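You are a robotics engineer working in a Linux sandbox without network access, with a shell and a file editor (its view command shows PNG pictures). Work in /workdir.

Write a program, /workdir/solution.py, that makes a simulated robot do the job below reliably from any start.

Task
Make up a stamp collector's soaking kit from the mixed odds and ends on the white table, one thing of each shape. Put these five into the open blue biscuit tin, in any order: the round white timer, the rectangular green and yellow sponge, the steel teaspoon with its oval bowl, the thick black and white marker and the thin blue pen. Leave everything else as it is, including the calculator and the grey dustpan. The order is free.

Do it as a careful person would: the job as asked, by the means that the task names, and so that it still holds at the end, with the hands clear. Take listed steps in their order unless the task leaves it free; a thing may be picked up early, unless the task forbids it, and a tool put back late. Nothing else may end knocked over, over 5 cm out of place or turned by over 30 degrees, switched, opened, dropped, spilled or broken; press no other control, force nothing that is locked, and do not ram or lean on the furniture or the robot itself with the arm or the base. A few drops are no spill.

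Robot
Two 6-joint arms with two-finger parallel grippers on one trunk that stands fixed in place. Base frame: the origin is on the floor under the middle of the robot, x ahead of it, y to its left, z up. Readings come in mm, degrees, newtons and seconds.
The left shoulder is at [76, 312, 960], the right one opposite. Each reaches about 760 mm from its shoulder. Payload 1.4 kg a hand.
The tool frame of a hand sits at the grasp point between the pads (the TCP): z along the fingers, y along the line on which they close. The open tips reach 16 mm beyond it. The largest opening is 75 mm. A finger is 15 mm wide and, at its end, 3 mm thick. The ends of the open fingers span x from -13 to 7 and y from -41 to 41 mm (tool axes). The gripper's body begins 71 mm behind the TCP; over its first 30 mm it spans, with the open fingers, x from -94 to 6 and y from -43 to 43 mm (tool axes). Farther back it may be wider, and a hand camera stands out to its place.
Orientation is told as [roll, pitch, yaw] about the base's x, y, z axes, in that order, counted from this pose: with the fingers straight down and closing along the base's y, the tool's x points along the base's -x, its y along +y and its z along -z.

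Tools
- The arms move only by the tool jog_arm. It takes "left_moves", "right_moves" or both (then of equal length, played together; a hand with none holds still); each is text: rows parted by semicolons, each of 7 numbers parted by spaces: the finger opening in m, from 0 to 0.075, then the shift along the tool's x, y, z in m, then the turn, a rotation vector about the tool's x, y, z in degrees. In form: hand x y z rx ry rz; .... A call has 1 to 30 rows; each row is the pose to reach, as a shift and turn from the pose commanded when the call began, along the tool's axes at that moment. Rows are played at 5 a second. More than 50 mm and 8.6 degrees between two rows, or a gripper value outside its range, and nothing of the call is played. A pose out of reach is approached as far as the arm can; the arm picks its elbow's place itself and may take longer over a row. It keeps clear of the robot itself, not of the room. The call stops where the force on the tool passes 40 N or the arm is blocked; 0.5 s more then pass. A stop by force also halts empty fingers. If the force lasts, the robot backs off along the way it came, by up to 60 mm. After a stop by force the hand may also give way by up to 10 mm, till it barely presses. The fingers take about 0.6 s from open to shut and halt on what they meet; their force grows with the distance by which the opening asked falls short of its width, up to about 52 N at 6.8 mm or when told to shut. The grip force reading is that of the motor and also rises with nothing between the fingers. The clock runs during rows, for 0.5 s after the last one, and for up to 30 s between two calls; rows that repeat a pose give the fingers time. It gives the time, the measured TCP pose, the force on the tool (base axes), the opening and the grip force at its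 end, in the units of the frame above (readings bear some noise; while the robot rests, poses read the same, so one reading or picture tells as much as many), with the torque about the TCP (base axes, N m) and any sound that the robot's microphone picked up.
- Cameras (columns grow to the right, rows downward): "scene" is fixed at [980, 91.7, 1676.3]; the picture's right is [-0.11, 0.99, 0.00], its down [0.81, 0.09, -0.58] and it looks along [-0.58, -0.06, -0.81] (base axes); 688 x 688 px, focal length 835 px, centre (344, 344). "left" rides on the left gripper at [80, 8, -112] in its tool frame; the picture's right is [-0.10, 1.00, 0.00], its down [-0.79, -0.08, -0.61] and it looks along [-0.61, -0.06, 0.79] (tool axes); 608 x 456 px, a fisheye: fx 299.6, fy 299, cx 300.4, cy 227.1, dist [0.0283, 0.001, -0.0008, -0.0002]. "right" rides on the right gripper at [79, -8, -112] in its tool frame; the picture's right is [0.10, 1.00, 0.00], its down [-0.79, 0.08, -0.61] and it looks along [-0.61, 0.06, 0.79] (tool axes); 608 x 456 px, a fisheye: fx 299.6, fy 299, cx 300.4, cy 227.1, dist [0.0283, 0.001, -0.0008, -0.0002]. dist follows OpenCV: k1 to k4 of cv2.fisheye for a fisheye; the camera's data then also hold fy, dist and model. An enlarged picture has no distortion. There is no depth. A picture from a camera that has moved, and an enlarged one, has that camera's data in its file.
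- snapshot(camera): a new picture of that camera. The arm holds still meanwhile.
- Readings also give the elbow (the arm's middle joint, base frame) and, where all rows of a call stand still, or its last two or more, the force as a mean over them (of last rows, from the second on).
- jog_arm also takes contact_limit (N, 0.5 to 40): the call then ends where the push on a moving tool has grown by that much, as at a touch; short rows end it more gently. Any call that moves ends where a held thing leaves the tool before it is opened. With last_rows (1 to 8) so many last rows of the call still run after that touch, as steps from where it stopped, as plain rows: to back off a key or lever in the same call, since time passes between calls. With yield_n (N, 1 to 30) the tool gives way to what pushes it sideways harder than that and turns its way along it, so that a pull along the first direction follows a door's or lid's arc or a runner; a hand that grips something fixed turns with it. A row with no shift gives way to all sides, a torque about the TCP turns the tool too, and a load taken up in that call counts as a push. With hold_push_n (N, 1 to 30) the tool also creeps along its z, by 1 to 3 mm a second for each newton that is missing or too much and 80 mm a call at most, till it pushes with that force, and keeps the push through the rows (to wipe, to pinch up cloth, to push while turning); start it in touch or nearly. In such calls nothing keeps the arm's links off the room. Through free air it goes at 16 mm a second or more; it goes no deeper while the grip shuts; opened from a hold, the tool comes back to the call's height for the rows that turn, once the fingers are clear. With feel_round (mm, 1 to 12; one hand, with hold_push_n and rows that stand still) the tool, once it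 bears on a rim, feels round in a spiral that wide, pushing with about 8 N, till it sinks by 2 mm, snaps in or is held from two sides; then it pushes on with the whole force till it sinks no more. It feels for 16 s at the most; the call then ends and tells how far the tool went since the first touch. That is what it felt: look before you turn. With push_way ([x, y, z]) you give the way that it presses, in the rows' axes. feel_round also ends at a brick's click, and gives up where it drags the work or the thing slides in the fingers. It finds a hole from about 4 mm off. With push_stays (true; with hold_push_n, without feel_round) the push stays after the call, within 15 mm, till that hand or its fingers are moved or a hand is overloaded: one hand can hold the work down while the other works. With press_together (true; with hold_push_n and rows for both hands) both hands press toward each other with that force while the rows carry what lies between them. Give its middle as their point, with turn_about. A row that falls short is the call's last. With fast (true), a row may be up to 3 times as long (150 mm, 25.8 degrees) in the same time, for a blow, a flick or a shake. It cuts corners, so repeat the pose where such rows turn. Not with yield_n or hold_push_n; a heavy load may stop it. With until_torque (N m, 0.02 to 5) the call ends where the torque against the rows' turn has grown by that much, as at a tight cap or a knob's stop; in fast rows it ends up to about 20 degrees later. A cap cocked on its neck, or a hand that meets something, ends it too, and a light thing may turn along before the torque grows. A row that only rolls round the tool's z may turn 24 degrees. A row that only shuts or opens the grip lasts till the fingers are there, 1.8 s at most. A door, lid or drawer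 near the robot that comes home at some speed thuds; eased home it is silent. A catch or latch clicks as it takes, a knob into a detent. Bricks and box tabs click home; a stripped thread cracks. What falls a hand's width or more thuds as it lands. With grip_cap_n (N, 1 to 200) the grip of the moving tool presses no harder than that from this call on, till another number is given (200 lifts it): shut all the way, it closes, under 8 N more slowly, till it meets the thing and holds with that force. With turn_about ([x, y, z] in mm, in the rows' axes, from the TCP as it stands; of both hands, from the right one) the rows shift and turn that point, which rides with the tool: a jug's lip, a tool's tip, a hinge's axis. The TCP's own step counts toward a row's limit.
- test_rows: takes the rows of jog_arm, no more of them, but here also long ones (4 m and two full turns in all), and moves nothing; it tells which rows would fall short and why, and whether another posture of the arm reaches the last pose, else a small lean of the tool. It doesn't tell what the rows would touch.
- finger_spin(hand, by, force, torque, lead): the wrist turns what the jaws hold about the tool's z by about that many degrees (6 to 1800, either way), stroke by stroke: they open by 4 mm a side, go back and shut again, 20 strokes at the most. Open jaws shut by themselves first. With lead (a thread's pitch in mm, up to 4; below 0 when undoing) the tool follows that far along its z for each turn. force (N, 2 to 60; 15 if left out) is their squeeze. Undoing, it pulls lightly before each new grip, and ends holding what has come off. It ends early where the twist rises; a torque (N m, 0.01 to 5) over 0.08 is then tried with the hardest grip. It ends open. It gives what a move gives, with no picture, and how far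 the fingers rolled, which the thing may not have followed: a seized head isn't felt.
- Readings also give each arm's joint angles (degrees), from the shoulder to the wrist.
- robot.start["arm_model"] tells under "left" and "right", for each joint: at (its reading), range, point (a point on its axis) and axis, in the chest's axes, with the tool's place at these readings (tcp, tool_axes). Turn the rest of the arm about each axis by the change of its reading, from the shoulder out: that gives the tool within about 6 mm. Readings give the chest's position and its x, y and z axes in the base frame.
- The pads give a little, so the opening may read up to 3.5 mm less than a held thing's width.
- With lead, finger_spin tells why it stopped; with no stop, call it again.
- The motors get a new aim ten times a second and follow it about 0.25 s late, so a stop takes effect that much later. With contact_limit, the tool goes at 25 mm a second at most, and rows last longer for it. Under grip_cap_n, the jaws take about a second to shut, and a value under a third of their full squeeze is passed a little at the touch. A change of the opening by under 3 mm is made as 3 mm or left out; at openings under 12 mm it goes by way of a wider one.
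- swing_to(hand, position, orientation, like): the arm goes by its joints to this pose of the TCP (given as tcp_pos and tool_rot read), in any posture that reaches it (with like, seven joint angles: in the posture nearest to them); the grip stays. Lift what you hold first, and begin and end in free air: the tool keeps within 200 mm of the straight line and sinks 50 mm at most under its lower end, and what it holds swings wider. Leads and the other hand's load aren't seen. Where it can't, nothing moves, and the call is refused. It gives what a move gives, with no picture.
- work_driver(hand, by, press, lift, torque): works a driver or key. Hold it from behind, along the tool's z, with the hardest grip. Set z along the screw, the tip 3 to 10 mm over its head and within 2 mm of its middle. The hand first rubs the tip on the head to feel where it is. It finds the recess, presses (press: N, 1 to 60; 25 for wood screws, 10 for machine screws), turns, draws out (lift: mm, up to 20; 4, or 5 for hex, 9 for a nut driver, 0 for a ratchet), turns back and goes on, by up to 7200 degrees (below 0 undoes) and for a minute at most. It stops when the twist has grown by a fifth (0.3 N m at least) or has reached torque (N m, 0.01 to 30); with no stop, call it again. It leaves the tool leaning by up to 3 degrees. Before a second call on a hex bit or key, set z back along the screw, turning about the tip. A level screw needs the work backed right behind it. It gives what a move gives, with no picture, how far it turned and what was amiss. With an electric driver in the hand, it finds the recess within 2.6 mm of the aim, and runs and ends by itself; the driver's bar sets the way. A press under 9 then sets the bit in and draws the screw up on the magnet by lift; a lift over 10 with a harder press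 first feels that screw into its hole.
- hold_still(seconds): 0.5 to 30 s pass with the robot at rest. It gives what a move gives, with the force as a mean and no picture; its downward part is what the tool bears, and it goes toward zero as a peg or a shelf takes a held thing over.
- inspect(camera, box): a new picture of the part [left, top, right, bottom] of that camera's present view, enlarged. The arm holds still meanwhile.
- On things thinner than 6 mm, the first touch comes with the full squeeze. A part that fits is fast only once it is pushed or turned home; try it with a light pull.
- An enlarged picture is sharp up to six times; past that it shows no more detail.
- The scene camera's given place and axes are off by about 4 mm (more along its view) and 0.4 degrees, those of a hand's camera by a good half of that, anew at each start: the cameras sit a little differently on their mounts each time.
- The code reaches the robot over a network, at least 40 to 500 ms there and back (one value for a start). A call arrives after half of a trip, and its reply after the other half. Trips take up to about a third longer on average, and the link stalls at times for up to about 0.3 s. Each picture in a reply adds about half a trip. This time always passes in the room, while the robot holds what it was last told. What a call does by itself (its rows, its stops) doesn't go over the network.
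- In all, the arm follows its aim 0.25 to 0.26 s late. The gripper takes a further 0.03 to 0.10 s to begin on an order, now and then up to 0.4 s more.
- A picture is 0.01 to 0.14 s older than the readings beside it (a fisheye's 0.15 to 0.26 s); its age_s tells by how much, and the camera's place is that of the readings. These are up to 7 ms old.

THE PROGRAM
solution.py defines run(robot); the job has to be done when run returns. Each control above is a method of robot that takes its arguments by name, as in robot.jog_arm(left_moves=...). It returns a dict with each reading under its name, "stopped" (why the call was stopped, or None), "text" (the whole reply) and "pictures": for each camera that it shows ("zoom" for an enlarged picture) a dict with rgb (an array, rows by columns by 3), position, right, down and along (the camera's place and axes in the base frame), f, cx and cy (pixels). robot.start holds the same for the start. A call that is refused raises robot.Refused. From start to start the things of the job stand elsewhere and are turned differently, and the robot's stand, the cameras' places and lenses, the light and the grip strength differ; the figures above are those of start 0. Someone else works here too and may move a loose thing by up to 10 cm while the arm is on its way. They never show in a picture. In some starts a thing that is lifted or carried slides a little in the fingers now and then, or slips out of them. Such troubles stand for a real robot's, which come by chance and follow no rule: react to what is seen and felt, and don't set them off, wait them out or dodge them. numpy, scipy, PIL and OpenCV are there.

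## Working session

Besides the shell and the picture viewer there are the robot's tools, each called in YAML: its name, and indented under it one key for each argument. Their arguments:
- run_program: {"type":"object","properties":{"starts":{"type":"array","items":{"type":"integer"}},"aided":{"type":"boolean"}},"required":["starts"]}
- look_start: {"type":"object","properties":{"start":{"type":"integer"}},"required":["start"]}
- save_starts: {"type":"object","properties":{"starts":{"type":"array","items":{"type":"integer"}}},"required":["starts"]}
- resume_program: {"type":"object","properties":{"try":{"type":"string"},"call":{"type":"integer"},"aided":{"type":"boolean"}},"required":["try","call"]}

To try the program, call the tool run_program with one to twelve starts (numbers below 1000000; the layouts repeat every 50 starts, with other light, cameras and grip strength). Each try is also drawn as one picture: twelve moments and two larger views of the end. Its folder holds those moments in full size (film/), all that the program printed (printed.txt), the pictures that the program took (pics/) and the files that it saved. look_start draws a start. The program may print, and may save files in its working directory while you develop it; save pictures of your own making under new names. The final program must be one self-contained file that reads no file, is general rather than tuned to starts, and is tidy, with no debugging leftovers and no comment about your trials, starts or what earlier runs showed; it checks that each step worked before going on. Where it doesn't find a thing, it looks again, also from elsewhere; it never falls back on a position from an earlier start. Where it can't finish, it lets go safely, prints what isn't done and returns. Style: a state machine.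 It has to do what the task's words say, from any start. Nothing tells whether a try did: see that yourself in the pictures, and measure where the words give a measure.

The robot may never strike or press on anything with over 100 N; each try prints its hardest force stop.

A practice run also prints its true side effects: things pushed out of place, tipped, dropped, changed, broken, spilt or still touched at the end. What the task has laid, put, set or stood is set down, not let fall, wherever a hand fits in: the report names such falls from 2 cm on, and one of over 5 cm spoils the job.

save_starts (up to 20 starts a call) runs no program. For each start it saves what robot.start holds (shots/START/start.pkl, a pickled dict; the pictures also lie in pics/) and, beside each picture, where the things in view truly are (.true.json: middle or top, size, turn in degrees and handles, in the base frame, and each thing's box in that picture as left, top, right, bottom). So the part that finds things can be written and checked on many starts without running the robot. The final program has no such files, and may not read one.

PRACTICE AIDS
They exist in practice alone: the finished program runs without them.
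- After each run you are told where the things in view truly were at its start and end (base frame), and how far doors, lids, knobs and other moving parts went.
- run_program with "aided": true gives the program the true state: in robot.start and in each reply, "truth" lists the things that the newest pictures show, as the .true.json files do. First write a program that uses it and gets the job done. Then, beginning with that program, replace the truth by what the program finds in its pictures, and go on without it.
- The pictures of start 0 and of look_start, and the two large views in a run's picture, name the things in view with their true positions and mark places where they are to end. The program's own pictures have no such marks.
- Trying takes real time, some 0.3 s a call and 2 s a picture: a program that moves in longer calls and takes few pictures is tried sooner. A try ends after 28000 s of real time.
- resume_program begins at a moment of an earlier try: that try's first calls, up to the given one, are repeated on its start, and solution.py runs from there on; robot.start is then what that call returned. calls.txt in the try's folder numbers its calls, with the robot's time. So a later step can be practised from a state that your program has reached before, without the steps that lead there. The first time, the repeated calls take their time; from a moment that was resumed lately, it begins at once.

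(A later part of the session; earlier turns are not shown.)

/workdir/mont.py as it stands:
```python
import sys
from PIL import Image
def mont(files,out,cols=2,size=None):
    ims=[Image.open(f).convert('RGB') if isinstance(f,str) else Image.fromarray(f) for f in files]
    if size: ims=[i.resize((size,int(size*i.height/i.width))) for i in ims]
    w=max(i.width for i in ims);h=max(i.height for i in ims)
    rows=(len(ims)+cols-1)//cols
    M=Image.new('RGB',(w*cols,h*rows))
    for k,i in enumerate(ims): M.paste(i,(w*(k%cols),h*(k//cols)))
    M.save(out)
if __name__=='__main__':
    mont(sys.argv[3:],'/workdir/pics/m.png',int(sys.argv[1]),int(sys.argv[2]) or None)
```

```bash
cd /workdir && cat src/f_plan.py src/g_arm.py
```

```text
# ---------------------------------------------------------------- planning grips and places

@dataclass(frozen=True)
class Handling:
    width: float     # where it is gripped
    gaps: tuple      # the finger gaps between which it is held
    openings: tuple  # of the fingers as they come down around it, the usual one first
    force: float     # of the squeeze, in N
    offsets: tuple   # grip points along its length
    height: float    # of its long axis
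    tips: float      # how high above its bottom the fingertips stay
    bank: float      # how far the hand may well lean along its closing line
    edge: float      # how far aside of its long axis it touches the ground when it leans
    spot: tuple      # its place in the tin, away from the shoulder and to the left

    @property
    def release(self):
        return min(self.width + 13, FULL_OPENING)


FLAT_SPONGE = Handling(62, (18, 68), (75,), 11, (-26, 0, 26), 16, 7, 12, 31, (0, 28))
HANDLING = {
    PEN: Handling(10, (3, 16), (34, 22), 28, (-32, -12, 0, 12, 32), 5, 0, 24, 0, (0, -26)),
    MARKER: Handling(17, (9, 24), (38, 28, 22), 28, (-36, -15, 0, 15, 36), 8.5, 0, 28, 0, (0, -40)),
    SPOON: Handling(5, (1.2, 12), (34, 20), 30, (-26, -2), 8, 0, 12, 8, (0, -50)),
    SPONGE: FLAT_SPONGE,
    SPONGE_UPSIDE_DOWN: FLAT_SPONGE,
    SPONGE_ON_EDGE: Handling(30, (8, 36), (60, 46), 11, (-26, 0, 26), 42, 30, 12, 15, (0, 58)),
    TIMER: Handling(62, (52, 68), (75,), 28, (0,), 15, 6, 4, 31, (2, 28)),
    TIMER_ON_SIDE: Handling(62, (52, 68), (75,), 28, (-14,), 31, 18, 16, 0, (2, 28)),
}
HIGHEST_FALL = 44.0
PITCHES = (4, 10, 16, 22, 28, 34, 40, 46)

# tool: the hand's pose. held: the thing's pose in tool axes once it is gripped.
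Grip = namedtuple("Grip", "cost side tool held opening")
# at: where the thing comes to rest. fall: how far above that it is let go.
Place = namedtuple("Place", "cost tool at fall")
Move = namedtuple("Move", "grip to_tin")


def solid_pieces(shape):
    """Convex pieces of a thing that a hand or a carried thing could meet."""
    if shape is TIN:
        ring = lathe((TIN_RADIUS + 1, 85))
        return [np.array(pair) for pair in zip(ring, np.roll(ring, 1, axis=0))]
    if shape is PAN:
        wall = wire(np.array([(-153, 121, 3), (10, 121, 45), (61, 121, 45)]), 20.0)
        walls = [wall[i:i + 2] * (1, side, 1) for side in (-1, 1) for i in range(len(wall) - 1)]
        return walls + [mirrored((58, 121, 46), (62, 121, 46)), PAN.parts[1].points]
    if shape is FUNNEL:
        return [lathe((66, 145))]
    if shape is PEN:
        return [rod(5, (-71, 2), (-58, 5), (71, 5))]
    return [part.points for part in shape.parts]


def underside(shape):
    """Points all over the bottom of a thing."""
    length, width, _ = shape.size
    if not shape.period:
        return lathe((width / 2, 0), (width / 3, 0), (width / 6, 0))[::3]
    if shape is SPOON:
        return np.vstack([grid(np.linspace(-70, 20, 12), (-3, 3), (0,)), lathe((14, 2), stretch=1.62, at=46)[::4]])
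    return grid(np.linspace(-length / 2, length / 2, 14), np.linspace(-width / 2, width / 2, 2 + width // 12), (0,))


class Relief:
    """The height of everything known around a point."""

    def __init__(self, world, centre, reach, cell, without=None):
        self.corner, self.cell = np.asarray(centre[:2]) - reach, cell
        self.grown = {0: np.zeros((int(2 * reach / cell),) * 2, np.float32)}
        pieces = [apply(at, piece) for thing, at in world.at.items() if thing is not without
                  for piece in solid_pieces(world.form[thing])]
        for piece in sorted(pieces, key=lambda piece: piece[:, 2].max()):
            cv2.fillConvexPoly(self.grown[0], cv2.convexHull(self.cells(piece)[:, ::-1].copy()), piece[:, 2].max())

    def cells(self, points):
        return np.round((points[..., :2] - self.corner) / self.cell).astype(np.int32)

    def heights(self, points, margin):
        """The height of the highest thing within a margin of each point."""
        if margin not in self.grown:
            self.grown[margin] = cv2.dilate(self.grown[0], disc(round(margin / self.cell)))
        cells = np.clip(self.cells(points), 0, len(self.grown[0]) - 1)
        return self.grown[margin][cells[..., 0], cells[..., 1]]

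    def lift(self, points, margin):
        """How far each cloud of points has to rise to pass over everything with a margin."""
        return (self.heights(points, margin) - points[..., 2]).max(-1)


def reach_cost(slack_left):
    return np.where(slack_left < 0, np.inf, 4 * ramp(slack_left, 26, 0) ** 2)


def held_pose(shape, flip, pitch, offset):
    """Where a thing lies in a hand that grips it at a pitch, facing along it or (flipped) against it."""
    handling = HANDLING[shape]
    rotation = turn("ZY", np.stack(np.broadcast_arrays(flip, -np.asarray(pitch)), -1)) @ FINGERS_DOWN
    position = np.multiply.outer(offset, (1.0, 0, 0)) - rotation @ PAD
    position[..., 2] = handling.tips - (rotation @ fingertips(0).T)[..., 2, :].min(-1)
    return inverse(pose(rotation, position))


def banked(shape, banks):
    """Rolls of a thing about its long axis."""
    axis = shifted(np.eye(4), HANDLING[shape].height * UP)
    return axis @ pose(turn("x", banks), np.zeros(3)) @ inverse(axis)


def grips(world, side, thing):
    """The ways in which a hand can grip a thing, the best first."""
    at, form = world.at[thing], world.form[thing]
    handling = HANDLING[form]
    steps = 1.6 * handling.bank // 4
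    spins = (yaw_of(at),) if form.period else bearing(side, at[:3, 3]) + np.arange(-80, 100, 10)
    spin, flip, pitch, offset, bank = grid(spins, (0, 180), PITCHES, handling.offsets, 4 * np.arange(-steps, steps + 1)).T
    held = held_pose(form, flip, pitch, offset)
    base = np.maximum(world.floor(at[:3, 3]), at[2, 3] - 3)
    leaning = flat_pose(*at[:2, 3], base, spin) @ banked(form, bank)
    tool = leaning @ inverse(held)
    rise = base + handling.tips - apply(tool, fingertips(handling.width))[..., 2].min(-1)
    tool = shifted(tool, leaning[:, :3, 2] * (rise / leaning[:, 2, 2])[:, None])

    cost = reach_cost(world.slack(side, tool)) + 3 * (bank / max(handling.bank, 12)) ** 2 + (offset / 28) ** 2
    cost += ((pitch - 16) / 30) ** 2 + (posture(side, tool)[:, 5] / 110) ** 2
    usable = np.flatnonzero(np.isfinite(cost))
    relief, found = Relief(world, at[:3, 3], 280.0, 1.0, without=thing), []
    for opening in handling.openings:
        points = apply(tool[usable], hand_points(opening))
        total = cost[usable] + (handling.openings[0] - opening) / 6
        for margin, price in ((0, np.inf), (2, 4.0), (4, 3.0), (7, 1.5), (12, 0.7)):
            total += np.where(relief.lift(points, margin) > 1 - margin / 2, price, 0.0)
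        found += [Grip(c, side, tool[i], held[i], opening) for c, i in zip(total, usable) if np.isfinite(c)]
    return sorted(found, key=lambda grip: grip.cost)


def best_place(world, side, shape, held, poses, banks, cost, relief):
    """Picks among level poses of a thing on a floor, with the hand's banks and the costs so far, and lifts it clear."""
    below = apply(poses, underside(shape))
    floor = poses[0, 2, 3]
    support = np.maximum(relief.heights(below, 0), floor)
    rest = (support - below[..., 2]).max(-1)
    lift = np.maximum(rest, relief.lift(below, 4))
    uneven = (support < support.max(-1, keepdims=True) - 4).mean(-1)
    cost = cost + rest / 25 + uneven * (30 if shape is TIMER else 2) + 1.2 * (relief.lift(below, 9) > lift + 20)
    settled = (np.median(support, axis=-1) - floor) * (shape.size[1] > 40)  # narrow things may roll off what is below
    lift += HANDLING[shape].edge * abs(np.sin(np.radians(banks)))
    tool = shifted(poses, lift[:, None] * UP) @ banked(shape, banks) @ inverse(held)
    above = shifted(tool, (80 - lift[:, None]) * UP)
    cost += reach_cost(np.minimum(world.slack(side, tool), world.slack(side, above) + 10))
    chosen = np.argsort(cost + (lift - settled) / 8)[:4000]
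    poses, tool, cost, lift, settled = (values[chosen] for values in (poses, tool, cost, lift, settled))

    points = apply(tool, hand_points(HANDLING[shape].release))
    extra = np.maximum(np.maximum(relief.lift(points, 5), floor - 2 - points[..., 2].min(-1)), 0)
    fall = lift + extra - settled
    cost += fall / 10 + np.maximum(fall - 12, 0) / 2 + 1.5 * (relief.lift(points, 10) > extra + 10)
    cost[fall > HIGHEST_FALL] = np.inf
    i = np.argmin(cost)
    return Place(cost[i], shifted(tool[i], extra[i] * UP), shifted(poses[i], settled[i] * UP), fall[i])


def facing(held):
    """The turn about z from a held thing's length to the way that the hand points."""
    return yaw_of(inverse(held) @ pose(FINGERS_DOWN, np.zeros(3)))


def place_in_tin(world, side, shape, held, relief):
    handling, centre = HANDLING[shape], world.at[TIN][:3, 3]
    tin = flat_pose(*centre[:2], TABLE + TIN_FLOOR, bearing(side, centre))
    steps = np.arange(-66, 67, 4)
    x, y, swing, lean = grid(steps, steps, (-40, -24, -12, 0, 12, 24, 40), (0, 0.4, 0.7, 1)).T
    poses = flat_pose(x, y, 0.0, swing - facing(held))
    outward = -np.sign(np.sum(poses[:, :2, 1] * poses[:, :2, 3], axis=1))
    banks = -outward * lean * handling.bank
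    inside = np.linalg.norm(apply(poses, underside(shape))[..., :2], axis=-1).max(-1) < TIN_RADIUS - 4
    cost = np.hypot(x - handling.spot[0], y - handling.spot[1]) / (10 if shape.period else 30)
    cost += abs(swing) / (16 if shape.period else 60) + 0.8 * lean
    return best_place(world, side, shape, held, tin @ poses[inside], banks[inside], cost[inside], relief)


def place_for_relay(world, side, shape, held, relief):
    """A place on the bare table from which the right hand can take a thing on to the tin."""
    centre = world.at[TIN][:3, 3]
    x, y, heading = grid(np.arange(320, 600, 12), np.arange(-320, 120, 14), np.arange(-180, 180, 12)).T
    poses = flat_pose(x, y, TABLE, heading)
    bare = cv2.distanceTransform(np.pad(world.bare[1:-1, 1:-1], 1).astype(np.uint8), cv2.DIST_L2, 3) * MAP_CELL
    cells = np.round((apply(poses, underside(shape)[::3])[..., :2] - WORK_AREA[0]) / MAP_CELL).astype(int)
    room = bare[np.clip(cells[..., 0], 0, len(bare) - 1), np.clip(cells[..., 1], 0, bare.shape[1] - 1)].min(-1)
    poses, room = poses[room > 10], room[room > 10]
    if not len(poses):
        return Place(np.inf, None, None, 0.0)
    pitch = np.clip((np.linalg.norm(centre[:2] - SHOULDERS["right"][:2]) - 440) / 4.5, 16, 42)
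    onward = []
    for flip in (0, 180):
        tool = poses @ inverse(held_pose(shape, flip, pitch, 0.0))
        crowded = relief.lift(apply(tool, hand_points(FULL_OPENING)[::4]), 14) > 0
        onward.append(reach_cost(world.slack("right", tool) - 10) + (posture("right", tool)[:, 5] / 70) ** 2 + 6 * crowded)
    cost = np.min(onward, axis=0) + 5 * ramp(room, 50, 10) ** 2 + (posture(side, poses @ inverse(held))[:, 5] / 110) ** 2
    return best_place(world, side, shape, held, poses, np.zeros(len(poses)), cost, relief)


def plan_place(world, side, thing, held, to_tin):
    reach, cell, planner = (280.0, 1.0, place_in_tin) if to_tin else (460.0, 2.0, place_for_relay)
    return planner(world, side, world.form[thing], held, Relief(world, world.at[TIN][:3, 3], reach, cell, without=thing))


def plan_move(world, thing, tin_allowed, relay_allowed):
    """The grip to use next, and whether it takes the thing to the tin or only to a relay place."""
    options = {side: grips(world, side, thing) for side in SHOULDERS}
    best, best_cost, tried = None, np.inf, set()
    for grip in options["right"] if tin_allowed else ():
        kind = np.round(grip.held[[0, 0, 2], [2, 3, 3]] if world.form[thing].period else abs(grip.held[0, 2:3]), 2)
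        if tuple(kind) not in tried and grip.cost < best_cost:
            tried.add(tuple(kind))
            cost = grip.cost + plan_place(world, "right", thing, grip.held, True).cost
            if cost < best_cost:
                best, best_cost = Move(grip, True), cost
    to_beat = best.grip.cost - 3 if best else np.inf
    for grip in sorted(options["left"][:3] + options["right"][:3], key=lambda grip: grip.cost) if relay_allowed else ():
        if grip.cost < to_beat and grip.cost + plan_place(world, grip.side, thing, grip.held, False).cost / 4 < to_beat:
            return Move(grip, False)
    return best
# ---------------------------------------------------------------- moving an arm

PARKED = {"left": np.array([40.0, 300, 230, 10, 0, 0]), "right": np.array([-40.0, 300, 230, 10, 0, 0])}
ROWS_PER_CALL = 24
UNSEEN_CLUTTER = 25.0
STICKING = 26.0  # the most that joint friction swallows of a move
HELD_SPREAD = np.array([2.0, 8, 2, 6, 1, 6])


class Trouble(Exception):
    """A step didn't work."""


class Arm:
    """One arm with its gripper and camera. Moves are counted from where it is read to be, so its lag cancels."""

    def __init__(self, robot, side, world):
        self.robot, self.side, self.world = robot, side, world
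        self.opening = FULL_OPENING
        self.load, self.held = None, None  # the form of the thing in the hand, and its pose in tool axes
        self.parked = side == "left"
        self.note(robot.start)
        view = View(robot.start["pictures"][side])
        self.told_mount = inverse(self.reading) @ view.camera
        self.mount = shifted(self.told_mount, -finger_offset(view.seen_from(self.told_mount), self.gap))

    def note(self, reply):
        self.reading = pose(turn("xyz", reply[f"{self.side}_tool_rot"]) @ FINGERS_DOWN, reply[f"{self.side}_tcp_pos"])
        self.gap = reply[f"{self.side}_finger_gap"]

    @property
    def tool(self):
        return self.world.corrected(self.side, self.reading)

    def points(self):
        """Points on the hand and on what it holds, in tool axes."""
        hand = hand_points(max(self.gap, self.opening))
        return np.vstack([hand, apply(self.held, underside(self.load))]) if self.load else hand

    # -- seeing

    def shot(self, box=None, white=None, picture=None):
        """A picture in tool axes, with the hand masked out. The pose of the held thing is measured in it."""
        view = View(picture or take_picture(self.robot, self.side, box), white)
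        self.reading = view.camera @ inverse(self.told_mount)
        view = view.seen_from(self.mount)
        for part in hand_bodies(self.gap):
            view.block(part)
        if self.load:
            self.find_load(view)
            view.block(body(self.load, self.held))
        return Shot(self.side, view, self.reading, self.mount, self.shot)

    def look(self, on_table=(), in_tin=(), picture=None):
        return self.world.observe(self.shot(picture=picture), on_table, in_tin)

    def find_load(self, view):
        """Measures how the held thing lies in the fingers, trying wider slides and tilts if it isn't as it was."""
        for slides, tilts in (((0, -10, 10), (0,)), (range(-48, 49, 16), (0, -15, 15))):
            guesses = [nudged(self.held, np.r_[0, tilt, 0, slide * self.held[:3, 0]]) for slide in slides for tilt in tilts]
            best = max((fit(view, self.load, guess, HELD_SPREAD) for guess in guesses), key=lambda s: s.merit)
            if best.beats(self.load.sure):
                self.held = best.pose
                return

    # -- moving

    def play(self, path, **options):
        """Plays a chain of readings that begins with the present one."""
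        self.parked = False
        for first in range(0, len(path) - 1, ROWS_PER_CALL):
            steps = inverse(path[first]) @ path[first + 1:first + 1 + ROWS_PER_CALL]
            rows = np.c_[np.full(len(steps), self.opening / 1000), steps[:, :3, 3] / 1000,
                         Rotation.from_matrix(steps[:, :3, :3]).as_rotvec(degrees=True)]
            text = ";".join(" ".join(f"{value:.5f}" for value in row) for row in rows)
            reply = self.robot.jog_arm(**{f"{self.side}_moves": text}, **options)
            self.note(reply)
            if reply["stopped"]:
                raise Trouble(f"the {self.side} arm was stopped: {reply['stopped']}")

    def follow(self, postures, step):
        """Goes through postures in rows of about a step's length, drawing in those that are out of reach."""
        for _ in range(3):
            postures[:, 1] -= np.clip(3 - slack(self.side, tool_in(self.side, postures)), 0, 15) * (postures[:, 1] > 350)
        postures = np.vstack([posture(self.side, self.reading), postures])
        tools = tool_in(self.side, postures)
        turns = np.degrees(Rotation.from_matrix((inverse(tools[:-1]) @ tools[1:])[:, :3, :3]).magnitude())
        turns = np.maximum(turns, abs(np.diff(postures[:, [0, 3, 4, 5]], axis=0)).max(1))
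        lengths = np.linalg.norm(np.diff(tools[:, :3, 3], axis=0), axis=1)
        run = np.r_[0, np.cumsum(np.maximum(lengths / step, turns / 6.5) + 1e-6)]
        rows = np.linspace(0, run[-1], int(run[-1]) + 2)
        self.play(tool_in(self.side, np.stack([np.interp(rows, run, column) for column in postures.T], 1)))
        self.world.loosen(self.side, ERROR_PER_ROW * np.sqrt(run[-1] * step / 30))

    def posture_for(self, tool):
        return posture(self.side, self.world.as_read(self.side, tool))

    def glide(self, tool, step=20.0):
        self.follow(self.posture_for(tool)[None], step)

    def rise(self, height):
        """Straight up until the TCP is at a height."""
        goal = shifted(self.tool, (height - self.tool[2, 3]) * UP)
        for _ in range(4):
            if self.tool[2, 3] < height - 6:
                self.glide(goal)

    def travel(self, goal):
        """Goes to a pose, over all that lies between."""
        relief = Relief(self.world, (self.tool[:3, 3] + goal[:3, 3]) / 2, 600.0, 3.0)
        postures = np.linspace(posture(self.side, self.reading), self.posture_for(goal), 25)
        points = apply(self.world.corrected(self.side, tool_in(self.side, postures)), self.points())
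        ground = TABLE + UNSEEN_CLUTTER * (np.linalg.norm(goal[:2, 3] - self.tool[:2, 3]) > 70)
        lifts = np.maximum(np.maximum(relief.heights(points, 18), ground) + 22 - points[..., 2], 0).max(-1)
        lifts = np.max([np.pad(lifts, 2)[i:i + len(lifts)] for i in range(5)], axis=0)
        self.rise(self.tool[2, 3] + lifts[0])
        postures[:, 2] += lifts
        postures[0] = posture(self.side, self.reading)
        self.follow(postures[1:], 28.0 if self.load else 38.0)
        for _ in range(3):
            miss = twist_between(self.tool, goal)
            if np.linalg.norm(miss[3:]) > 9 or np.linalg.norm(miss[:3]) > 3:
                self.glide(goal)

    def hover_over(self, tool, clearance):
        """The pose above another from which the hand can come straight down to it."""
        relief = Relief(self.world, tool[:3, 3], 300.0, 2.0)
        points = apply(tool, self.points())
        lift = (np.maximum(relief.heights(points, 22), TABLE) - points[..., 2]).max()
        return shifted(tool, (max(lift, 0.0) + clearance) * UP)

    def lower(self, goal, overrun):
        """Comes down to a pose in steps, and by overrun beyond it, until it touches. Gives its height above the pose."""
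        moving, missing = False, 0.0
        if np.linalg.norm(self.tool[:2, 3] - goal[:2, 3]) > 5:
            self.glide(shifted(goal, (self.tool[2, 3] - goal[2, 3]) * UP))
        for _ in range(24):
            before = self.tool[2, 3] - goal[2, 3]
            if before < 1.0 - overrun:
                break
            step = min(max(before / 2.5, 4.0), 16.0, max(before + overrun, 2.0))
            self.glide(shifted(goal, (before - step) * UP), 10.0)
            gained = before - (self.tool[2, 3] - goal[2, 3])
            missing = missing + step - gained if gained < 0.5 * step else 0.0
            moving = moving or not missing
            if missing > (np.clip(before, 5.0, STICKING) if moving else STICKING):
                break
        return self.tool[2, 3] - goal[2, 3]

    def holds(self, form):
        least, most = HANDLING[form].gaps
        return least < self.gap < most

    def set_fingers(self, opening, **options):
        self.opening = opening
        self.play(np.array([self.reading] * 3), **options)

    def let_go(self):
        """Opens the fingers no wider than is needed."""
        opening = HANDLING[self.load].release if self.load else min(max(self.gap + 10, self.opening), FULL_OPENING)
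        self.load = None
        self.set_fingers(opening)

    def withdraw(self, height):
        """Rises, slowly at first so that nothing comes along, and opens fully."""
        self.glide(shifted(self.tool, np.clip(height - self.tool[2, 3], 0, 40) * UP), 7.0)
        self.rise(height)
        self.set_fingers(FULL_OPENING)

    def park(self):
        if not self.parked:
            self.travel(self.world.corrected(self.side, tool_in(self.side, PARKED[self.side])))
            self.parked = True
```

```bash
cd /workdir && cat src/h_job.py debug.py; cat brief.sh replay.py
```

```text
# ---------------------------------------------------------------- the job

FAILURES_PER_THING, FAILURES_IN_ALL, INSPECTIONS = 8, 30, 3
DETOUR = 7.0  # the cost of taking a thing out of its turn
# Where a hand looks from in a search: its side, then the wrist's bearing and distance from the shoulder.
LOOKOUTS = (("right", 28, 290), ("right", 20, 450), ("right", -15, 360), ("left", -20, 420), ("left", -42, 300),
            ("right", 48, 380), ("left", 0, 330))


class State(Enum):
    SURVEY = auto()
    CHOOSE = auto()
    SEARCH = auto()
    APPROACH = auto()
    AIM = auto()
    GRIP = auto()
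    CARRY = auto()
    SET_DOWN = auto()
    VERIFY = auto()
    RECOVER = auto()
    INSPECT = auto()
    GIVE_UP = auto()
    REPORT = auto()
    DONE = auto()


class Goal(Enum):
    """Where a held thing is to be laid."""
    TIN = auto()
    RELAY = auto()
    BACK = auto()


class Job:
    """The state machine. Each state is the method of its name, which gives the next state."""

    def __init__(self, robot):
        self.robot, self.world = robot, World()
        self.scene = SceneCamera(robot, self.world)
        self.arms = {side: Arm(robot, side, self.world) for side in SHOULDERS}
        self.arm, self.thing = self.arms["right"], KIT[0]
        self.chosen_grip = self.place = self.hover_height = None
        self.goals = []  # the goals left to try for the thing in hand, the next one first
        self.failures, self.relays, self.inspections = Counter(), Counter(), 0

    def run(self):
        state = State.SURVEY
        while state is not State.DONE:
            try:
                state = getattr(self, state.name.lower())()
            except (Trouble, self.robot.Refused) as trouble:
                print(f"{state.name.lower()}, {self.thing.name}: {trouble}")
                self.failures[self.thing] += 1
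                if state is State.GIVE_UP:
                    state = State.REPORT
                else:
                    state = State.RECOVER if self.failures.total() < FAILURES_IN_ALL else State.GIVE_UP

    # -- helpers

    @property
    def form(self):
        return self.world.form[self.thing]

    def unknown(self):
        return [thing for thing in SHAPES if thing not in self.world.at]

    def lost(self):
        """The things that might have fallen into the tin."""
        return self.world.touched.intersection(self.unknown())

    def take_arm(self, side):
        for other in self.arms.values():
            if other.side != side:
                other.park()
        self.arm = self.arms[side]

    def park_arms(self):
        for arm in self.arms.values():
            arm.park()

    def go_to_lookout(self, side, azimuth, distance):
        self.take_arm(side)
        self.arm.travel(tool_in(side, np.array([azimuth, distance, 130.0, 28, 0, 0])))

    def check_load(self):
        if not self.arm.holds(self.form):
            raise Trouble(f"the fingers stand at {self.arm.gap:.0f} mm, so they don't hold it")

    def come_down(self, tool, overrun, tolerance):
        left_over = self.arm.lower(tool, overrun)
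        if left_over > tolerance:
            raise Trouble(f"the hand met something {left_over:.0f} mm early")

    def place_for_load(self):
        goal, arm = self.goals[0], self.arm
        if goal is Goal.BACK:
            return Place(0.0, self.chosen_grip.tool, self.chosen_grip.tool @ arm.held, 0.0)
        return plan_place(self.world, arm.side, self.thing, arm.held, goal is Goal.TIN)

    # -- states

    def survey(self):
        """Finds the things in the pictures of the start."""
        pictures = self.robot.start["pictures"]
        self.scene.look([thing for thing in SHAPES if thing is not SPOON], picture=pictures["scene"])
        for side in ("right", "left"):
            self.arms[side].look(self.unknown(), picture=pictures[side])
        return State.CHOOSE

    def choose(self):
        """Picks the next thing, the hand and the grip. A thing that is hard to grip waits for those around it."""
        pending = [thing for thing in KIT if not self.world.packed(thing) and self.failures[thing] < FAILURES_PER_THING]
        if not pending:
            return State.INSPECT
        pending.sort(key=lambda thing: (thing is TIMER, self.failures[thing] // 4))
        self.thing = pending[0]
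        if self.thing not in self.world.at or TIN not in self.world.at:
            return State.SEARCH
        best, best_cost = None, np.inf
        for thing in pending:
            detour = DETOUR * (thing is not pending[0])
            if thing in self.world.at and detour < best_cost:
                tin_allowed = thing is not TIMER or len(pending) == 1  # it would be in the hand's way there
                move = plan_move(self.world, thing, tin_allowed, self.relays[thing] <= self.failures[thing])
                if move and move.grip.cost + detour < best_cost:
                    self.thing, best, best_cost = thing, move, move.grip.cost + detour
        if best is None:
            del self.world.at[self.thing]
            raise Trouble("no way to grip it and to lay it down")
        self.chosen_grip = best.grip
        self.goals = [Goal.TIN, Goal.TIN] * best.to_tin + [Goal.RELAY, Goal.RELAY, Goal.BACK]
        self.take_arm(best.grip.side)
        return State.APPROACH

    def search(self):
        """Looks for the thing and the tin with the fixed camera, then with the hands from one place after another."""
        def found_by(camera):
            camera.look(self.unknown(), self.lost())
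            return self.thing in self.world.at and TIN in self.world.at

        self.park_arms()
        if found_by(self.scene):
            return State.CHOOSE
        for lookout in LOOKOUTS:
            self.go_to_lookout(*lookout)
            if found_by(self.arm):
                return State.CHOOSE
        self.failures[self.thing] += 2
        raise Trouble("not found")

    def approach(self):
        """Hovers over the thing until the hand's own picture puts it right under the grip."""
        arm, thing = self.arm, self.thing
        for _ in range(4):
            arm.travel(arm.hover_over(self.chosen_grip.tool, 26.0))
            if thing not in arm.look([thing]):
                del self.world.at[thing]
                raise Trouble("not where it was")
            before = self.chosen_grip
            alike = [grip for grip in grips(self.world, arm.side, thing) if np.allclose(grip.held, before.held)]
            if not alike:
                return State.CHOOSE
            self.chosen_grip = min(alike, key=lambda grip: grip.cost + separation(grip.tool, before.tool)[1] / 8)
            if self.chosen_grip.cost > before.cost + 4:
                return State.CHOOSE
            aside, turned = separation(arm.tool, self.chosen_grip.tool)
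            if aside < 22 and turned < 8:
                return State.AIM
        raise Trouble("the hand doesn't settle over it")

    def aim(self):
        """Comes down until the fingertips are just above the thing, and centres them on it by another picture."""
        arm, thing, form = self.arm, self.thing, self.form
        self.hover_height = arm.tool[2, 3]
        self.world.touched.add(thing)
        arm.opening = self.chosen_grip.opening
        headroom = (form.size[2] + 9 - HANDLING[form].tips) * UP
        self.come_down(shifted(self.chosen_grip.tool, headroom), 0.0, 9.0)
        for _ in range(3):
            before = self.world.at[thing]
            arm.look([thing])
            aside, turned = separation(before, self.world.at[thing])
            if self.form is not form or aside > 20 or (form.period and turned > 10):
                raise Trouble("it has moved")
            tool = shifted(self.chosen_grip.tool, (self.world.at[thing] - before)[:3, 3] * [1, 1, 0])
            self.chosen_grip = self.chosen_grip._replace(tool=tool)
            if abs((arm.tool - tool)[:2, 3] @ tool[:2, 1]) < (arm.opening - HANDLING[form].width) / 6:
                break
            arm.glide(shifted(tool, headroom), 5.0)
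        return State.GRIP

    def grip(self):
        """Comes down around the thing, shuts the fingers and lifts it."""
        arm, grip, handling = self.arm, self.chosen_grip, HANDLING[self.form]
        lower_finger = (grip.opening - handling.width) / 2 * abs(grip.tool[2, 1])  # it meets the ground early
        self.come_down(grip.tool, 0.0 if handling.tips else 4.0, 9.0 + lower_finger)
        del self.world.at[self.thing]
        arm.set_fingers(0.0, grip_cap_n=handling.force)
        self.check_load()
        arm.load, arm.held = self.form, grip.held
        arm.rise(self.hover_height)
        self.check_load()
        arm.look()
        return State.CARRY

    def carry(self):
        """Hovers over the place until the hand's own picture puts it right under the thing."""
        arm, checked = self.arm, False
        for _ in range(5):
            self.place = self.place_for_load()
            if not np.isfinite(self.place.cost):
                raise Trouble("no place for it")
            aside, turned = separation(arm.tool, self.place.tool)
            if checked and aside < 25 and turned < 15:
                return State.SET_DOWN
            arm.travel(arm.hover_over(self.place.tool, 24.0))
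            self.check_load()
            needed = {TIN} if self.goals[0] is Goal.TIN else set()
            checked = needed <= arm.look(needed)
            if not checked:
                self.scene.look(needed)
        raise Trouble("the hand doesn't settle over its place")

    def set_down(self):
        """Lowers the thing until it rests, and lets go."""
        arm, place = self.arm, self.place
        self.hover_height = arm.tool[2, 3]
        last_try = self.goals.count(self.goals[0]) == 1
        self.come_down(place.tool, 7.0 if place.fall < 3 else 0.0, max(HIGHEST_FALL - place.fall, 4) if last_try else 16)
        self.check_load()
        at = arm.tool @ arm.held
        arm.let_go()
        self.world.put(self.thing, flat_pose(*at[:2, 3], place.at[2, 3], yaw_of(at)), JUST_LAID)
        arm.withdraw(self.hover_height)
        return State.VERIFY

    def verify(self):
        """Looks whether the thing lies where it was laid. If it isn't seen in the tin, it is sought outside."""
        if self.goals[0] is not Goal.TIN:
            self.relays[self.thing] += 1
            self.arm.look([self.thing])
        elif self.thing not in self.arm.look(in_tin=self.world.contents()):
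            self.scene.look([self.thing])
        return State.CHOOSE

    def recover(self):
        """Goes on to the next goal with a thing that is still held; else draws back and looks for it."""
        arm, thing = self.arm, self.thing
        arm.set_fingers(arm.opening)
        if arm.load and arm.holds(arm.load):
            self.goals.pop(0)
            return State.CARRY if self.goals else State.GIVE_UP
        arm.let_go()
        arm.withdraw(TABLE + 140)
        if thing not in self.world.at or not self.world.packed(thing):
            arm.look([thing], self.world.touched & {thing})
        return State.CHOOSE

    def inspect(self):
        """Takes the hands away and makes sure that nothing of the kit lies outside the tin."""
        packed = self.world.contents()
        self.go_to_lookout(*LOOKOUTS[0])
        self.arm.look(KIT)
        self.park_arms()
        self.scene.look((TIN, *KIT), self.lost())
        self.inspections += 1
        strayed = not set(packed) <= set(self.world.contents())
        return State.CHOOSE if strayed and self.inspections < INSPECTIONS else State.REPORT

    def give_up(self):
        """Lowers what is still held onto whatever is below it, and takes the hands away."""
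        arm = self.arm
        if arm.load:
            lowest = apply(arm.tool, arm.points())[:, 2].min()
            arm.lower(shifted(arm.tool, (TABLE - lowest) * UP), 7.0)
        arm.let_go()
        arm.withdraw(TABLE + 140)
        self.park_arms()
        return State.REPORT

    def report(self):
        missing = [thing.name for thing in KIT if not self.world.packed(thing)]
        print("Not in the tin: " + ", ".join(missing) if missing else "All five things are in the tin.")
        return State.DONE


def run(robot):
    Job(robot).run()


# ================= development wrapper (not part of the final program)
import time as _time, traceback as _tb, pickle as _pk
np.set_printoptions(suppress=True, linewidth=200, precision=1)
_out = None; _job = None; _truth = {}; _n = [0]; _shots = []
def _log(*a): print(*a, file=_out, flush=True)
_NAMES={'biscuit tin':TIN,'kitchen timer':TIMER,'sponge':SPONGE,'marker pen':MARKER,'pen':PEN,'teaspoon':SPOON}
class _Robot:
    def __init__(s, r): s.r = r; s.start = r.start; s.Refused = r.Refused
    def __getattr__(s, name):
        def call(**kw):
            rep = getattr(s.r, name)(**kw); _n[0] += 1
            for t in rep.get('truth') or []:
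                if t['name'] in _NAMES and 'centre' in t: _truth[_NAMES[t['name']]] = t
            s.last = rep
            if rep.get('stopped'): _log('   STOP', rep['stopped'], '|', rep['text'][:400].replace('\n',' '))
            elif 'sound' in rep.get('text','') or 'heard' in rep.get('text',''): _log('   SOUND', [l for l in rep['text'].split('\n') if 'sound' in l or 'heard' in l])
            return rep
        return call
def _wrap(cls, name, after=None, before=None):
    f = getattr(cls, name)
    def g(self, *a, **k):
        m = before(self, *a, **k) if before else None
        r = f(self, *a, **k)
        if after: after(self, r, m, *a, **k)
        return r
    setattr(cls, name, g)
for _s in State:
    if _s is not State.DONE:
        _wrap(Job, _s.name.lower(), before=lambda j, _s=_s: _log(f'[{_n[0]}] {_s.name} {j.thing.name if j.thing else ""}'))
def _desc(side, tool): return 'xyz %s post %s slack %.0f' % (tool[:3,3].round(), posture(side, tool)[3:].round(), _job.world.slack(side, tool))
_wrap(Job, 'choose', after=lambda j, r, m: _log('   grip', j.thing.name, j.chosen_grip.side, 'cost %.1f' % j.chosen_grip.cost, j.goals[0].name, _desc(j.arm.side, j.chosen_grip.tool), 'bank %.0f open %.0f' % (np.degrees(np.arcsin(j.chosen_grip.tool[2,1])), j.chosen_grip.opening)) if r is State.APPROACH else None)
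def _after_carry(j, r, m):
    if r is State.SET_DOWN:
        c=j.world.at[TIN][:3,3]; q=apply(inverse(flat_pose(*c[:2],754,bearing('right',c))),j.place.at[None,:3,3])[0]
        _log('   place cost %.1f fall %.0f' % (j.place.cost, j.place.fall), q.round() if j.goals[0] is Goal.TIN else j.goals[0].name, _desc(j.arm.side, j.place.tool))
_wrap(Job, 'carry', after=_after_carry)
_steps = []
def _after_lower(a, r, m, goal, over):
    d = twist_between(goal, a.tool)
    _log('   lower', ' '.join(_steps), '-> left %.1f' % r, 'lat(tool)', goal[:3,:3].T @ np.r_[d[3:5],0], 'rot', goal[:3,:3].T @ d[:3], 'F', a.robot.last.get(a.side+'_force'))
_wrap(Arm, 'lower', after=_after_lower, before=lambda a, *r: _steps.clear())
_wrap(Arm, 'glide', before=lambda a, tool, *r: a.tool[2,3], after=lambda a, r, m, tool, *x: _steps.append('%.0f/%.0f' % (m - a.tool[2,3], m - tool[2,3])))
_wrap(Arm, 'set_fingers', after=lambda a, r, m, o, **k: _log('   fingers', o, '->', a.gap, 'force', a.robot.last.get(a.side+'_finger_force'), 'moved', twist_between(m, a.tool)[3:]), before=lambda a, *r, **k: a.tool)
_fits = []
_fit0 = fit
def fit(view, shape, guess, spread):
    s = _fit0(view, shape, guess, spread); _fits.append((shape, s.match, s.shown)); return s
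def _after_load(a, r, m, view):
    _log('   held', twist_between(m, a.held), 'match %.2f shown %.2f' % max((f[1:] for f in _fits), key=lambda f: f[0]*min(f[1],.7)), 'n', len(_fits), 'gap', a.gap)
_wrap(Arm, 'find_load', before=lambda a, v: (_fits.clear(), a.held.copy())[1], after=_after_load)
def _before_obs(w, shot, wanted=(), inside=()):
    _fits.clear()
    arm = _job.arms.get(shot.camera) if _job else None
    _shots.append(dict(camera=shot.camera, picture=shot.view.picture, told=shot.told, mount=shot.mount, open=shot.view.open > .5, wanted=[s.name for s in wanted], inside=[s.name for s in inside],
        at={k.name: v.copy() for k, v in w.at.items()}, error={k: v.copy() for k, v in w.error.items()}, cov=w.covariance.copy(), bare=w.bare.copy(),
        form={k.name: ((k,) + OTHER_FORMS.get(k, ())).index(v) for k, v in w.form.items()}, touched=[k.name for k in w.touched], load=arm.load.name if arm and arm.load else None, held=arm.held if arm else None, gap=arm.gap if arm else None, truth={k.name: v for k, v in _truth.items()}))
def _after_obs(w, seen, m, shot, wanted=(), inside=()):
    best = {}
    for s, mt, sh in _fits: best[s] = max(best.get(s, (0, 0)), (mt, sh), key=lambda f: f[0]*min(f[1],.7))
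    _log('   look#%d' % (len(_shots)-1), shot.camera, ' '.join(('+' if s in [w.form[x] for x in seen] else '-') + s.name[:4] + ('' if s in SHAPES else '*') + '%.2f/%.1f' % b for s, b in best.items()), 'err', w.error[shot.camera], 'TRUE tin %s' % _truth[TIN]['centre'] if TIN in _truth else '')
    v = w.view_of(shot); im = v.picture['rgb'].copy(); im[v.open < .5] //= 2
    arm = _job.arms.get(shot.camera)
    todo = [(w.form[s], at, (0,255,0) if s in seen else (255,0,0)) for s, at in w.at.items()] + ([(arm.load, arm.tool @ arm.held, (255,255,0))] if arm and arm.load else [])
    for s, at, col in todo:
        for o in outlines(s, at, v.eye, 3.0):
            for x, y in np.clip(v.project(o.points), -9, 2000): cv2.circle(im, (int(round(x)), int(round(y))), 0, col, -1)
    cv2.putText(im, str(len(_shots)-1), (4, 20), 0, .7, (255,255,0), 2)
    cv2.imwrite('look%03d.jpg' % (len(_shots)-1), im[..., ::-1], [1, 92])
_wrap(World, 'relocate', before=lambda w, shot, shape, form, g: _log('   reloc', shape.name + ('' if form is shape else ' FORM%s' % (form.size,)), g.pose[:3,3].round(), 'was', w.at[shape][:3,3].round() if shape in w.at else None, '%.2f/%.1f' % (g.match, g.shown), 'zoom' if 'model' not in shot.view.picture and shot.view.picture['f'] != _job.robot.start['pictures']['scene']['f'] else ''))
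_wrap(World, 'observe', before=_before_obs, after=_after_obs)
_print = print
def run(robot):
    global _out, _job, print
    _out = open('out.txt', 'w'); _truth.clear(); _shots.clear(); _n[0] = 0; t0 = _time.process_time()
    def print(*a, **k):
        _print(*a, **k)
        if 'file' not in k: _print('!!', *a, file=_out, flush=True)
    _job = None
    try:
        _job = Job(_Robot(robot)); _job.run()
    except Exception:
        print(_tb.format_exc()[-1200:])
    _log('cpu %.0f s, calls %d' % (_time.process_time() - t0, _n[0]))
    _pk.dump(_shots, open('shots.pkl', 'wb'))
#!/bin/bash
# brief.sh run [from-pattern] : compact log
grep -v "fingers [1-9]" /workdir/runs/$1/out.txt | sed 's/ err \[.*//; s/ lat(tool).*F / F /; s/  */ /g' | cut -c1-170
from lib import *
BY={s.name:s for s in SHAPES}
def restore(run,i):
    s=pickle.load(open(f'runs/{run}/shots.pkl','rb'))[i] if isinstance(run,str) else run[i]
    w=World();w.at={BY[k]:v.copy() for k,v in s['at'].items()};w.error={k:v.copy() for k,v in s['error'].items()};w.covariance=s['cov'].copy();w.bare=s['bare'].copy()
    for k,i in s.get('form',{}).items(): w.form[BY[k]]=((BY[k],)+OTHER_FORMS.get(BY[k],()))[i]
    w.touched={BY[k] for k in s.get('touched',())}
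    v=View(s['picture'])
    if s['camera']!='scene': v=v.seen_from(s['mount']);v.open=s['open'].astype('f4')
    return w,Shot(s['camera'],v,s['told'],s['mount'],None),s
```

```bash
cd /workdir && ls runs | tail -12 && ./brief.sh 013_start11 | head -30; cat lib.py test_false.py test_plan.py; ./brief.sh 013_start5 | grep -n -B14 -A14 "no place" | head -90
```

```text
010_start20
010_start5
010_start7
010_start9
011_start11
012_start11
013_start11
013_start20
013_start5
013_start64
013_start69
013_start9
[0] SURVEY teaspoon
 reloc jar with funnel [ 732. -377. 750.] was None 0.63/1.0 
 reloc biscuit tin [ 534. -252. 750.] was None 0.76/1.0 
 reloc sponge [487. 71. 752.] was None 1.00/1.0 zoom
 reloc timer [507. 169. 750.] was None 0.99/0.9 
 reloc marker [567. 110. 750.] was None 0.91/1.0 
 reloc pen [ 466. -459. 750.] was None 0.98/1.0 
 reloc dustpan [566. 108. 748.] was None 0.90/1.0 
 look#0 scene +jar 0.63/1.0 +bisc0.77/1.0 +spon1.00/1.0 +time0.99/0.9 +mark0.93/1.0 +pen0.98/1.0 +dust0.90/1.0
 look#1 right +bisc0.80/0.7 +spon0.98/0.7 +time0.99/0.9 -mark0.51/0.3 +pen0.70/1.0 +dust0.90/0.3 -teas0.62/1.0
 reloc teaspoon [656. 136. 750.] was None 0.64/0.6 zoom
 look#2 left +spon0.99/0.6 +time0.96/0.6 +dust0.75/0.6 +teas0.64/0.6
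[4] CHOOSE teaspoon
 grip timer left cost 0.0 RELAY xyz [498. 176. 776.] post [16. 0. 0.] slack 108 bank 0 open 75
[5] APPROACH timer
 look#3 left +bisc0.96/0.7 +spon0.99/1.0 +time0.94/1.0 +mark0.93/0.3 +dust0.74/0.8 -teas0.33/1.0
[7] AIM timer
 lower -1/0 1/5 6/4 3/4 3/2 -> left -2.1 F [0.9, -0.2, 1.7]
 look#4 left +bisc0.94/0.7 +spon0.96/1.0 +time0.92/1.0 +mark0.94/0.3 +dust0.77/0.7 -teas0.32/0.9
[13] GRIP timer
 lower 13/16 16/16 14/13 8/7 7/4 2/4 1/2 -> left 0.9 F [-1.6, -0.3, 1.7]
 fingers 0.0 -> 61.3 force 29.2 moved [ 0.6 0.3 -1.4]
 held [ 0.6 -0.5 -0.1 1.2 -0.1 2.9] match 0.81 shown 0.64 n 3 gap 61.3
 look#5 left +bisc0.96/0.7 +spon0.98/1.0 +dust0.88/0.5
[24] CARRY timer
 held [0. 0. 0. 0. 0. 0.] match 0.62 shown 0.63 n 24 gap 61.3
 look#6 left +spon0.87/0.6 +pen0.99/0.5 -dust0.76/0.3 -teas0.00/0.0
 place cost 4.5 fall 0 RELAY xyz [ 403. -109. 776.] post [15. 4. 14.] slack 22
[27] SET_DOWN timer
 lower 14/0 -1/4 2/4 1/4 -2/4 2/4 1/4 5/4 0/4 -0/4 -> left -0.4 F [6.5, -7.4, 4.2]
import glob,pickle,json,time,sys
for f in sorted(glob.glob('/workdir/src/[a-z]_*.py')): exec(compile(open(f).read(),f,'exec'))
np.set_printoptions(suppress=True,linewidth=200,precision=1)
NAMES={'biscuit tin':TIN,'kitchen timer':TIMER,'sponge':SPONGE,'marker pen':MARKER,'pen':PEN,'teaspoon':SPOON,'dustpan':PAN,'funnel':FUNNEL}
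def truth_poses(things):
    T={}
    for t in things:
        s=NAMES.get(t['name'])
        if s is None: continue
        c=t.get('centre',t.get('top'))
        if s is SPONGE:
            k=np.array(t['corners']); e=k[1]-k[0]
            if np.linalg.norm(e)<75: e=k[2]-k[1]
            T[s]=flat_pose(c[0],c[1],t['top_z']-32,np.degrees(np.arctan2(e[1],e[0])))
        elif s is PAN:
            y=t['yaw']+180; T[s]=flat_pose(c[0]-18*np.cos(np.radians(y)),c[1]-18*np.sin(np.radians(y)),750,y)
        elif s in (TIN,FUNNEL): T[s]=flat_pose(c[0],c[1],750,0)
        else: T[s]=flat_pose(c[0],c[1],{MARKER:c[2]-10,TIMER:c[2]-17}.get(s,t['foot_top_z'][0]),t['yaw'])@pose(np.eye(3),[0,1.2 if s in(MARKER,PEN) else 0,0])
    return T
def start_truth(s):
    th=[]
    for c in ['left','right','scene']: th+=json.load(open(f'/workdir/shots/{s}/pics/000_{c}.true.json'))['things']
    T=truth_poses(th)
    if PAN not in T: T[PAN]=flat_pose(T[MARKER][0,3]-1.2,T[MARKER][1,3],750,0)
    return T
def draw(im,view,shape,at,col=(255,0,0),k=1):
    for part,p,n in outlines(shape,at,view.eye,3.0):
        for u,v in view.project(p): cv2.circle(im,(int(round((u+.5)*k-.5)),int(round((v+.5)*k-.5))),0,col,-1)

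def read_pose(reply, side):
    return pose(turn("xyz", reply[f"{side}_tool_rot"]) @ FINGERS_DOWN, reply[f"{side}_tcp_pos"])
def hand_shot0(st,h,pic=None,off=None):
    v=View(pic or st['pictures'][h]);rd=read_pose(st,h);m=inverse(rd)@v.camera;g=st[h+'_finger_gap']
    if off is None: off=finger_offset(v.seen_from(m),g)
    m=shifted(m,-off);v=v.seen_from(m)
    for b in hand_bodies(g): v.block(b)
    return Shot(h,v,rd,m,None)
def scene_shot(p):
    v=View(p);return Shot('scene',v,v.camera,np.eye(4),None)
from lib import *
# best true match, and best false matches with the true thing masked out
for s in map(int,sys.argv[1:]):
    st=pickle.load(open(f'shots/{s}/start.pkl','rb'));T=start_truth(s);w=World()
    shots=[scene_shot(st['pictures']['scene']),hand_shot0(st,'right'),hand_shot0(st,'left')]
    w.search=lambda shot,thing,area,inside,w=w: next((w.relocate(shot,thing,f,g) or True for f,g in w.hunches(shot,thing,(thing,),area,inside,0)),False)
    for sh in shots: w.observe(sh,[x for x in SHAPES[:-1] if x not in w.at])
    o=f'{s:2d} '+' '.join('%s%.0f'%(x.name[:3],np.linalg.norm(w.at[x][:2,3]-T[x][:2,3])) if x in w.at else x.name[:3]+'--' for x in (TIN,PAN,*KIT[1:]))
    w.at.setdefault(SPOON,T[SPOON])
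    for sh in shots:
        for x in KIT[1:]:
            forms=(x,*OTHER_FORMS.get(x,()))
            hs=w.hunches(sh,x,forms,WORK_AREA,False,-.15)
            if hs and (hs[0][0] is not x or np.linalg.norm(hs[0][1].pose[:2,3]-T[x][:2,3])>16): o+=f' | TOP {sh.camera} {x.name} form{forms.index(hs[0][0])} {hs[0][1].match:.2f}/{hs[0][1].shown:.1f}'
            for f,g in hs:
                if np.linalg.norm(g.pose[:2,3]-T[x][:2,3])>60 and g.beats(f.sure-.1):
                    o+=f' | {sh.camera} {x.name} form{forms.index(f)} {g.match:.2f}/{g.shown:.1f} {g.pose[:2,3].round()}';break
    print(o,flush=True)
from lib import *
import os
def world0(s):
    f=f'/tmp/w{s}.pkl'
    if not os.path.exists(f):
        st=pickle.load(open(f'shots/{s}/start.pkl','rb'));w=World()
        for sh in (scene_shot(st['pictures']['scene']),hand_shot0(st,'right'),hand_shot0(st,'left')): w.observe(sh,[x for x in SHAPES[:-1] if x not in w.at])
        pickle.dump(({k.name:v for k,v in w.at.items()},w.error,w.bare),open(f,'wb'))
    at,err,bare=pickle.load(open(f,'rb'));w=World();w.at={x:at[x.name] for x in SHAPES if x.name in at};w.error=err;w.bare=bare
    T=start_truth(s);w.at[SPOON]=T[SPOON]
    for x in (PEN,SPOON):
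        m=np.zeros(bare.shape,'u1');cv2.fillConvexPoly(m,cv2.convexHull(((body(x,w.at[x])[:,1::-1]-WORK_AREA[0][::-1])/4).astype('i')),1)
        w.bare|=(cv2.dilate(m,np.ones((9,9)))>0)&(cv2.morphologyEx(bare.astype('u1'),cv2.MORPH_CLOSE,np.ones((15,15)))>0)
    return w
if __name__=='__main__':
  exec(os.environ.get('X',''))
  for s in map(int,sys.argv[1:]):
    w=world0(s);exec(os.environ.get('W',''));t0=time.time();c=w.at[TIN][:3,3];tin=flat_pose(*c[:2],754,bearing('right',c))
    o=f'{s:2d} r{np.hypot(c[0]-60,c[1]+300):.0f}'
    im=np.dstack([cv2.resize(w.bare.astype('u1')*90,None,fx=2,fy=2)]*3)
    def dr(x,col):
        for part in w.form[x].parts: cv2.polylines(im,[cv2.convexHull(((apply(w.at[x],part.points)[:,1::-1]-WORK_AREA[0][::-1])/2).astype('i'))],True,col)
    for x in w.at: dr(x,(160,160,160))
    for x,col in zip(KIT,[(255,80,0),(255,255,255),(0,255,0),(0,0,255),(0,255,255)]):
        o+=' | '+x.name[:3]
        for k in range(2):
            m=plan_move(w,x,True,k==0)
            if m is None: o+=' FAIL';break
            g,tt=m;p=plan_place(w,g.side,x,g.held,tt);ps=posture(g.side,g.tool)
            pitch=np.degrees(np.arcsin(abs(g.held[0,2])));bank=np.degrees(np.arcsin(g.tool[2,1]))
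            o+=f' {g.side[0].upper()}{g.cost:.0f}'+f'>{p.cost:.0f}'*tt
            w.at[x]=p.at;dr(x,col)
            if tt: q=apply(inverse(tin),w.at[x][None,:3,3])[0];o+=' f%.0f(%.0f,%.0f,%.0f)b%.0f'%(p.fall,*q,np.degrees(np.arcsin(p.tool[2,1])));break
    print(o,'%.0fs'%(time.time()-t0),flush=True);cv2.putText(im,str(s),(2,12),0,.4,(0,255,0));cv2.imwrite(f'/tmp/plan{s:02d}.png',im[:,40:-40])
57-[78] CHOOSE pen
58- grip sponge left cost 1.3 RELAY xyz [569. 79. 779.] post [ 14. -25. -68.] slack 17 bank 4 open 75
59-[79] APPROACH sponge
60- look#15 left +bisc0.51/0.6 +spon1.00/0.9 +time0.98/0.3 +mark0.86/0.6 +dust0.89/0.4
61-[82] AIM sponge
62- lower 3/0 8/4 1/2 -> left 0.6 F [-6.8, 1.1, 0.3]
63- look#16 left +bisc0.48/0.5 +spon0.96/0.8 +time0.96/0.4 +mark0.87/0.6 +dust0.93/0.3
64- look#17 left +bisc0.47/0.5 +spon0.96/0.9 +time0.97/0.4 +mark0.84/0.6 +dust0.92/0.4
65-[88] GRIP sponge
66- lower 13/14 13/9 1/4 5/4 6/3 -> left -3.6 F [3.3, -0.6, 0.6]
67- fingers 0.0 -> 41.0 force 7.3 moved [0.9 0.2 1.6]
68- held [ 1.7 -2. -2.1 -1.4 0.2 8.4] match 0.68 shown 0.80 n 3 gap 40.9
69- look#18 left +bisc0.50/0.5 +time1.00/0.4 +mark0.78/0.6 +dust0.89/0.4
70-[97] CARRY sponge
71:!! carry, sponge: no place for it
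72-[97] RECOVER sponge
73- fingers 0.0 -> 40.9 force 6.4 moved [ 0.9 -0.2 -0.2]
74-[98] CARRY sponge
75:!! carry, sponge: no place for it
76-[98] RECOVER sponge
77- fingers 0.0 -> 40.9 force 6.7 moved [0. 0. 0.]
78-[99] CARRY sponge
79- held [ 0.7 -0.2 -1.2 -0.4 0. -0.1] match 0.71 shown 0.80 n 3 gap 40.9
80- look#19 left +bisc0.44/0.5 +time0.99/0.4 +mark0.85/0.6 +dust0.94/0.4
81- place cost 0.0 fall 0 BACK xyz [569. 81. 779.] post [ 14. -25. -68.] slack 16
82-[101] SET_DOWN sponge
83- lower 4/14 15/12 4/6 5/4 5/4 5/4 -1/4 2/4 -> left -4.2 F [-5.2, 1.9, 2.7]
84-[113] VERIFY sponge
85- look#20 left +bisc0.44/0.5 +spon0.96/0.7 +time0.96/0.4 +mark0.88/0.6 +dust0.96/0.3
86-[114] CHOOSE sponge
87- grip sponge left cost 1.8 RELAY xyz [570. 85. 779.] post [ 16. -31. -69.] slack 26 bank 4 open 75
88-[114] APPROACH sponge
89- look#21 left +bisc0.50/0.7 +spon0.94/0.7 +time0.97/0.4 +mark0.84/0.5 +dust0.97/0.3
```

```bash
cd /workdir && python3 mont.py 3 608 runs/013_start11/look000.jpg runs/013_start11/look001.jpg runs/013_start11/look002.jpg
```

```text
(no output)
```

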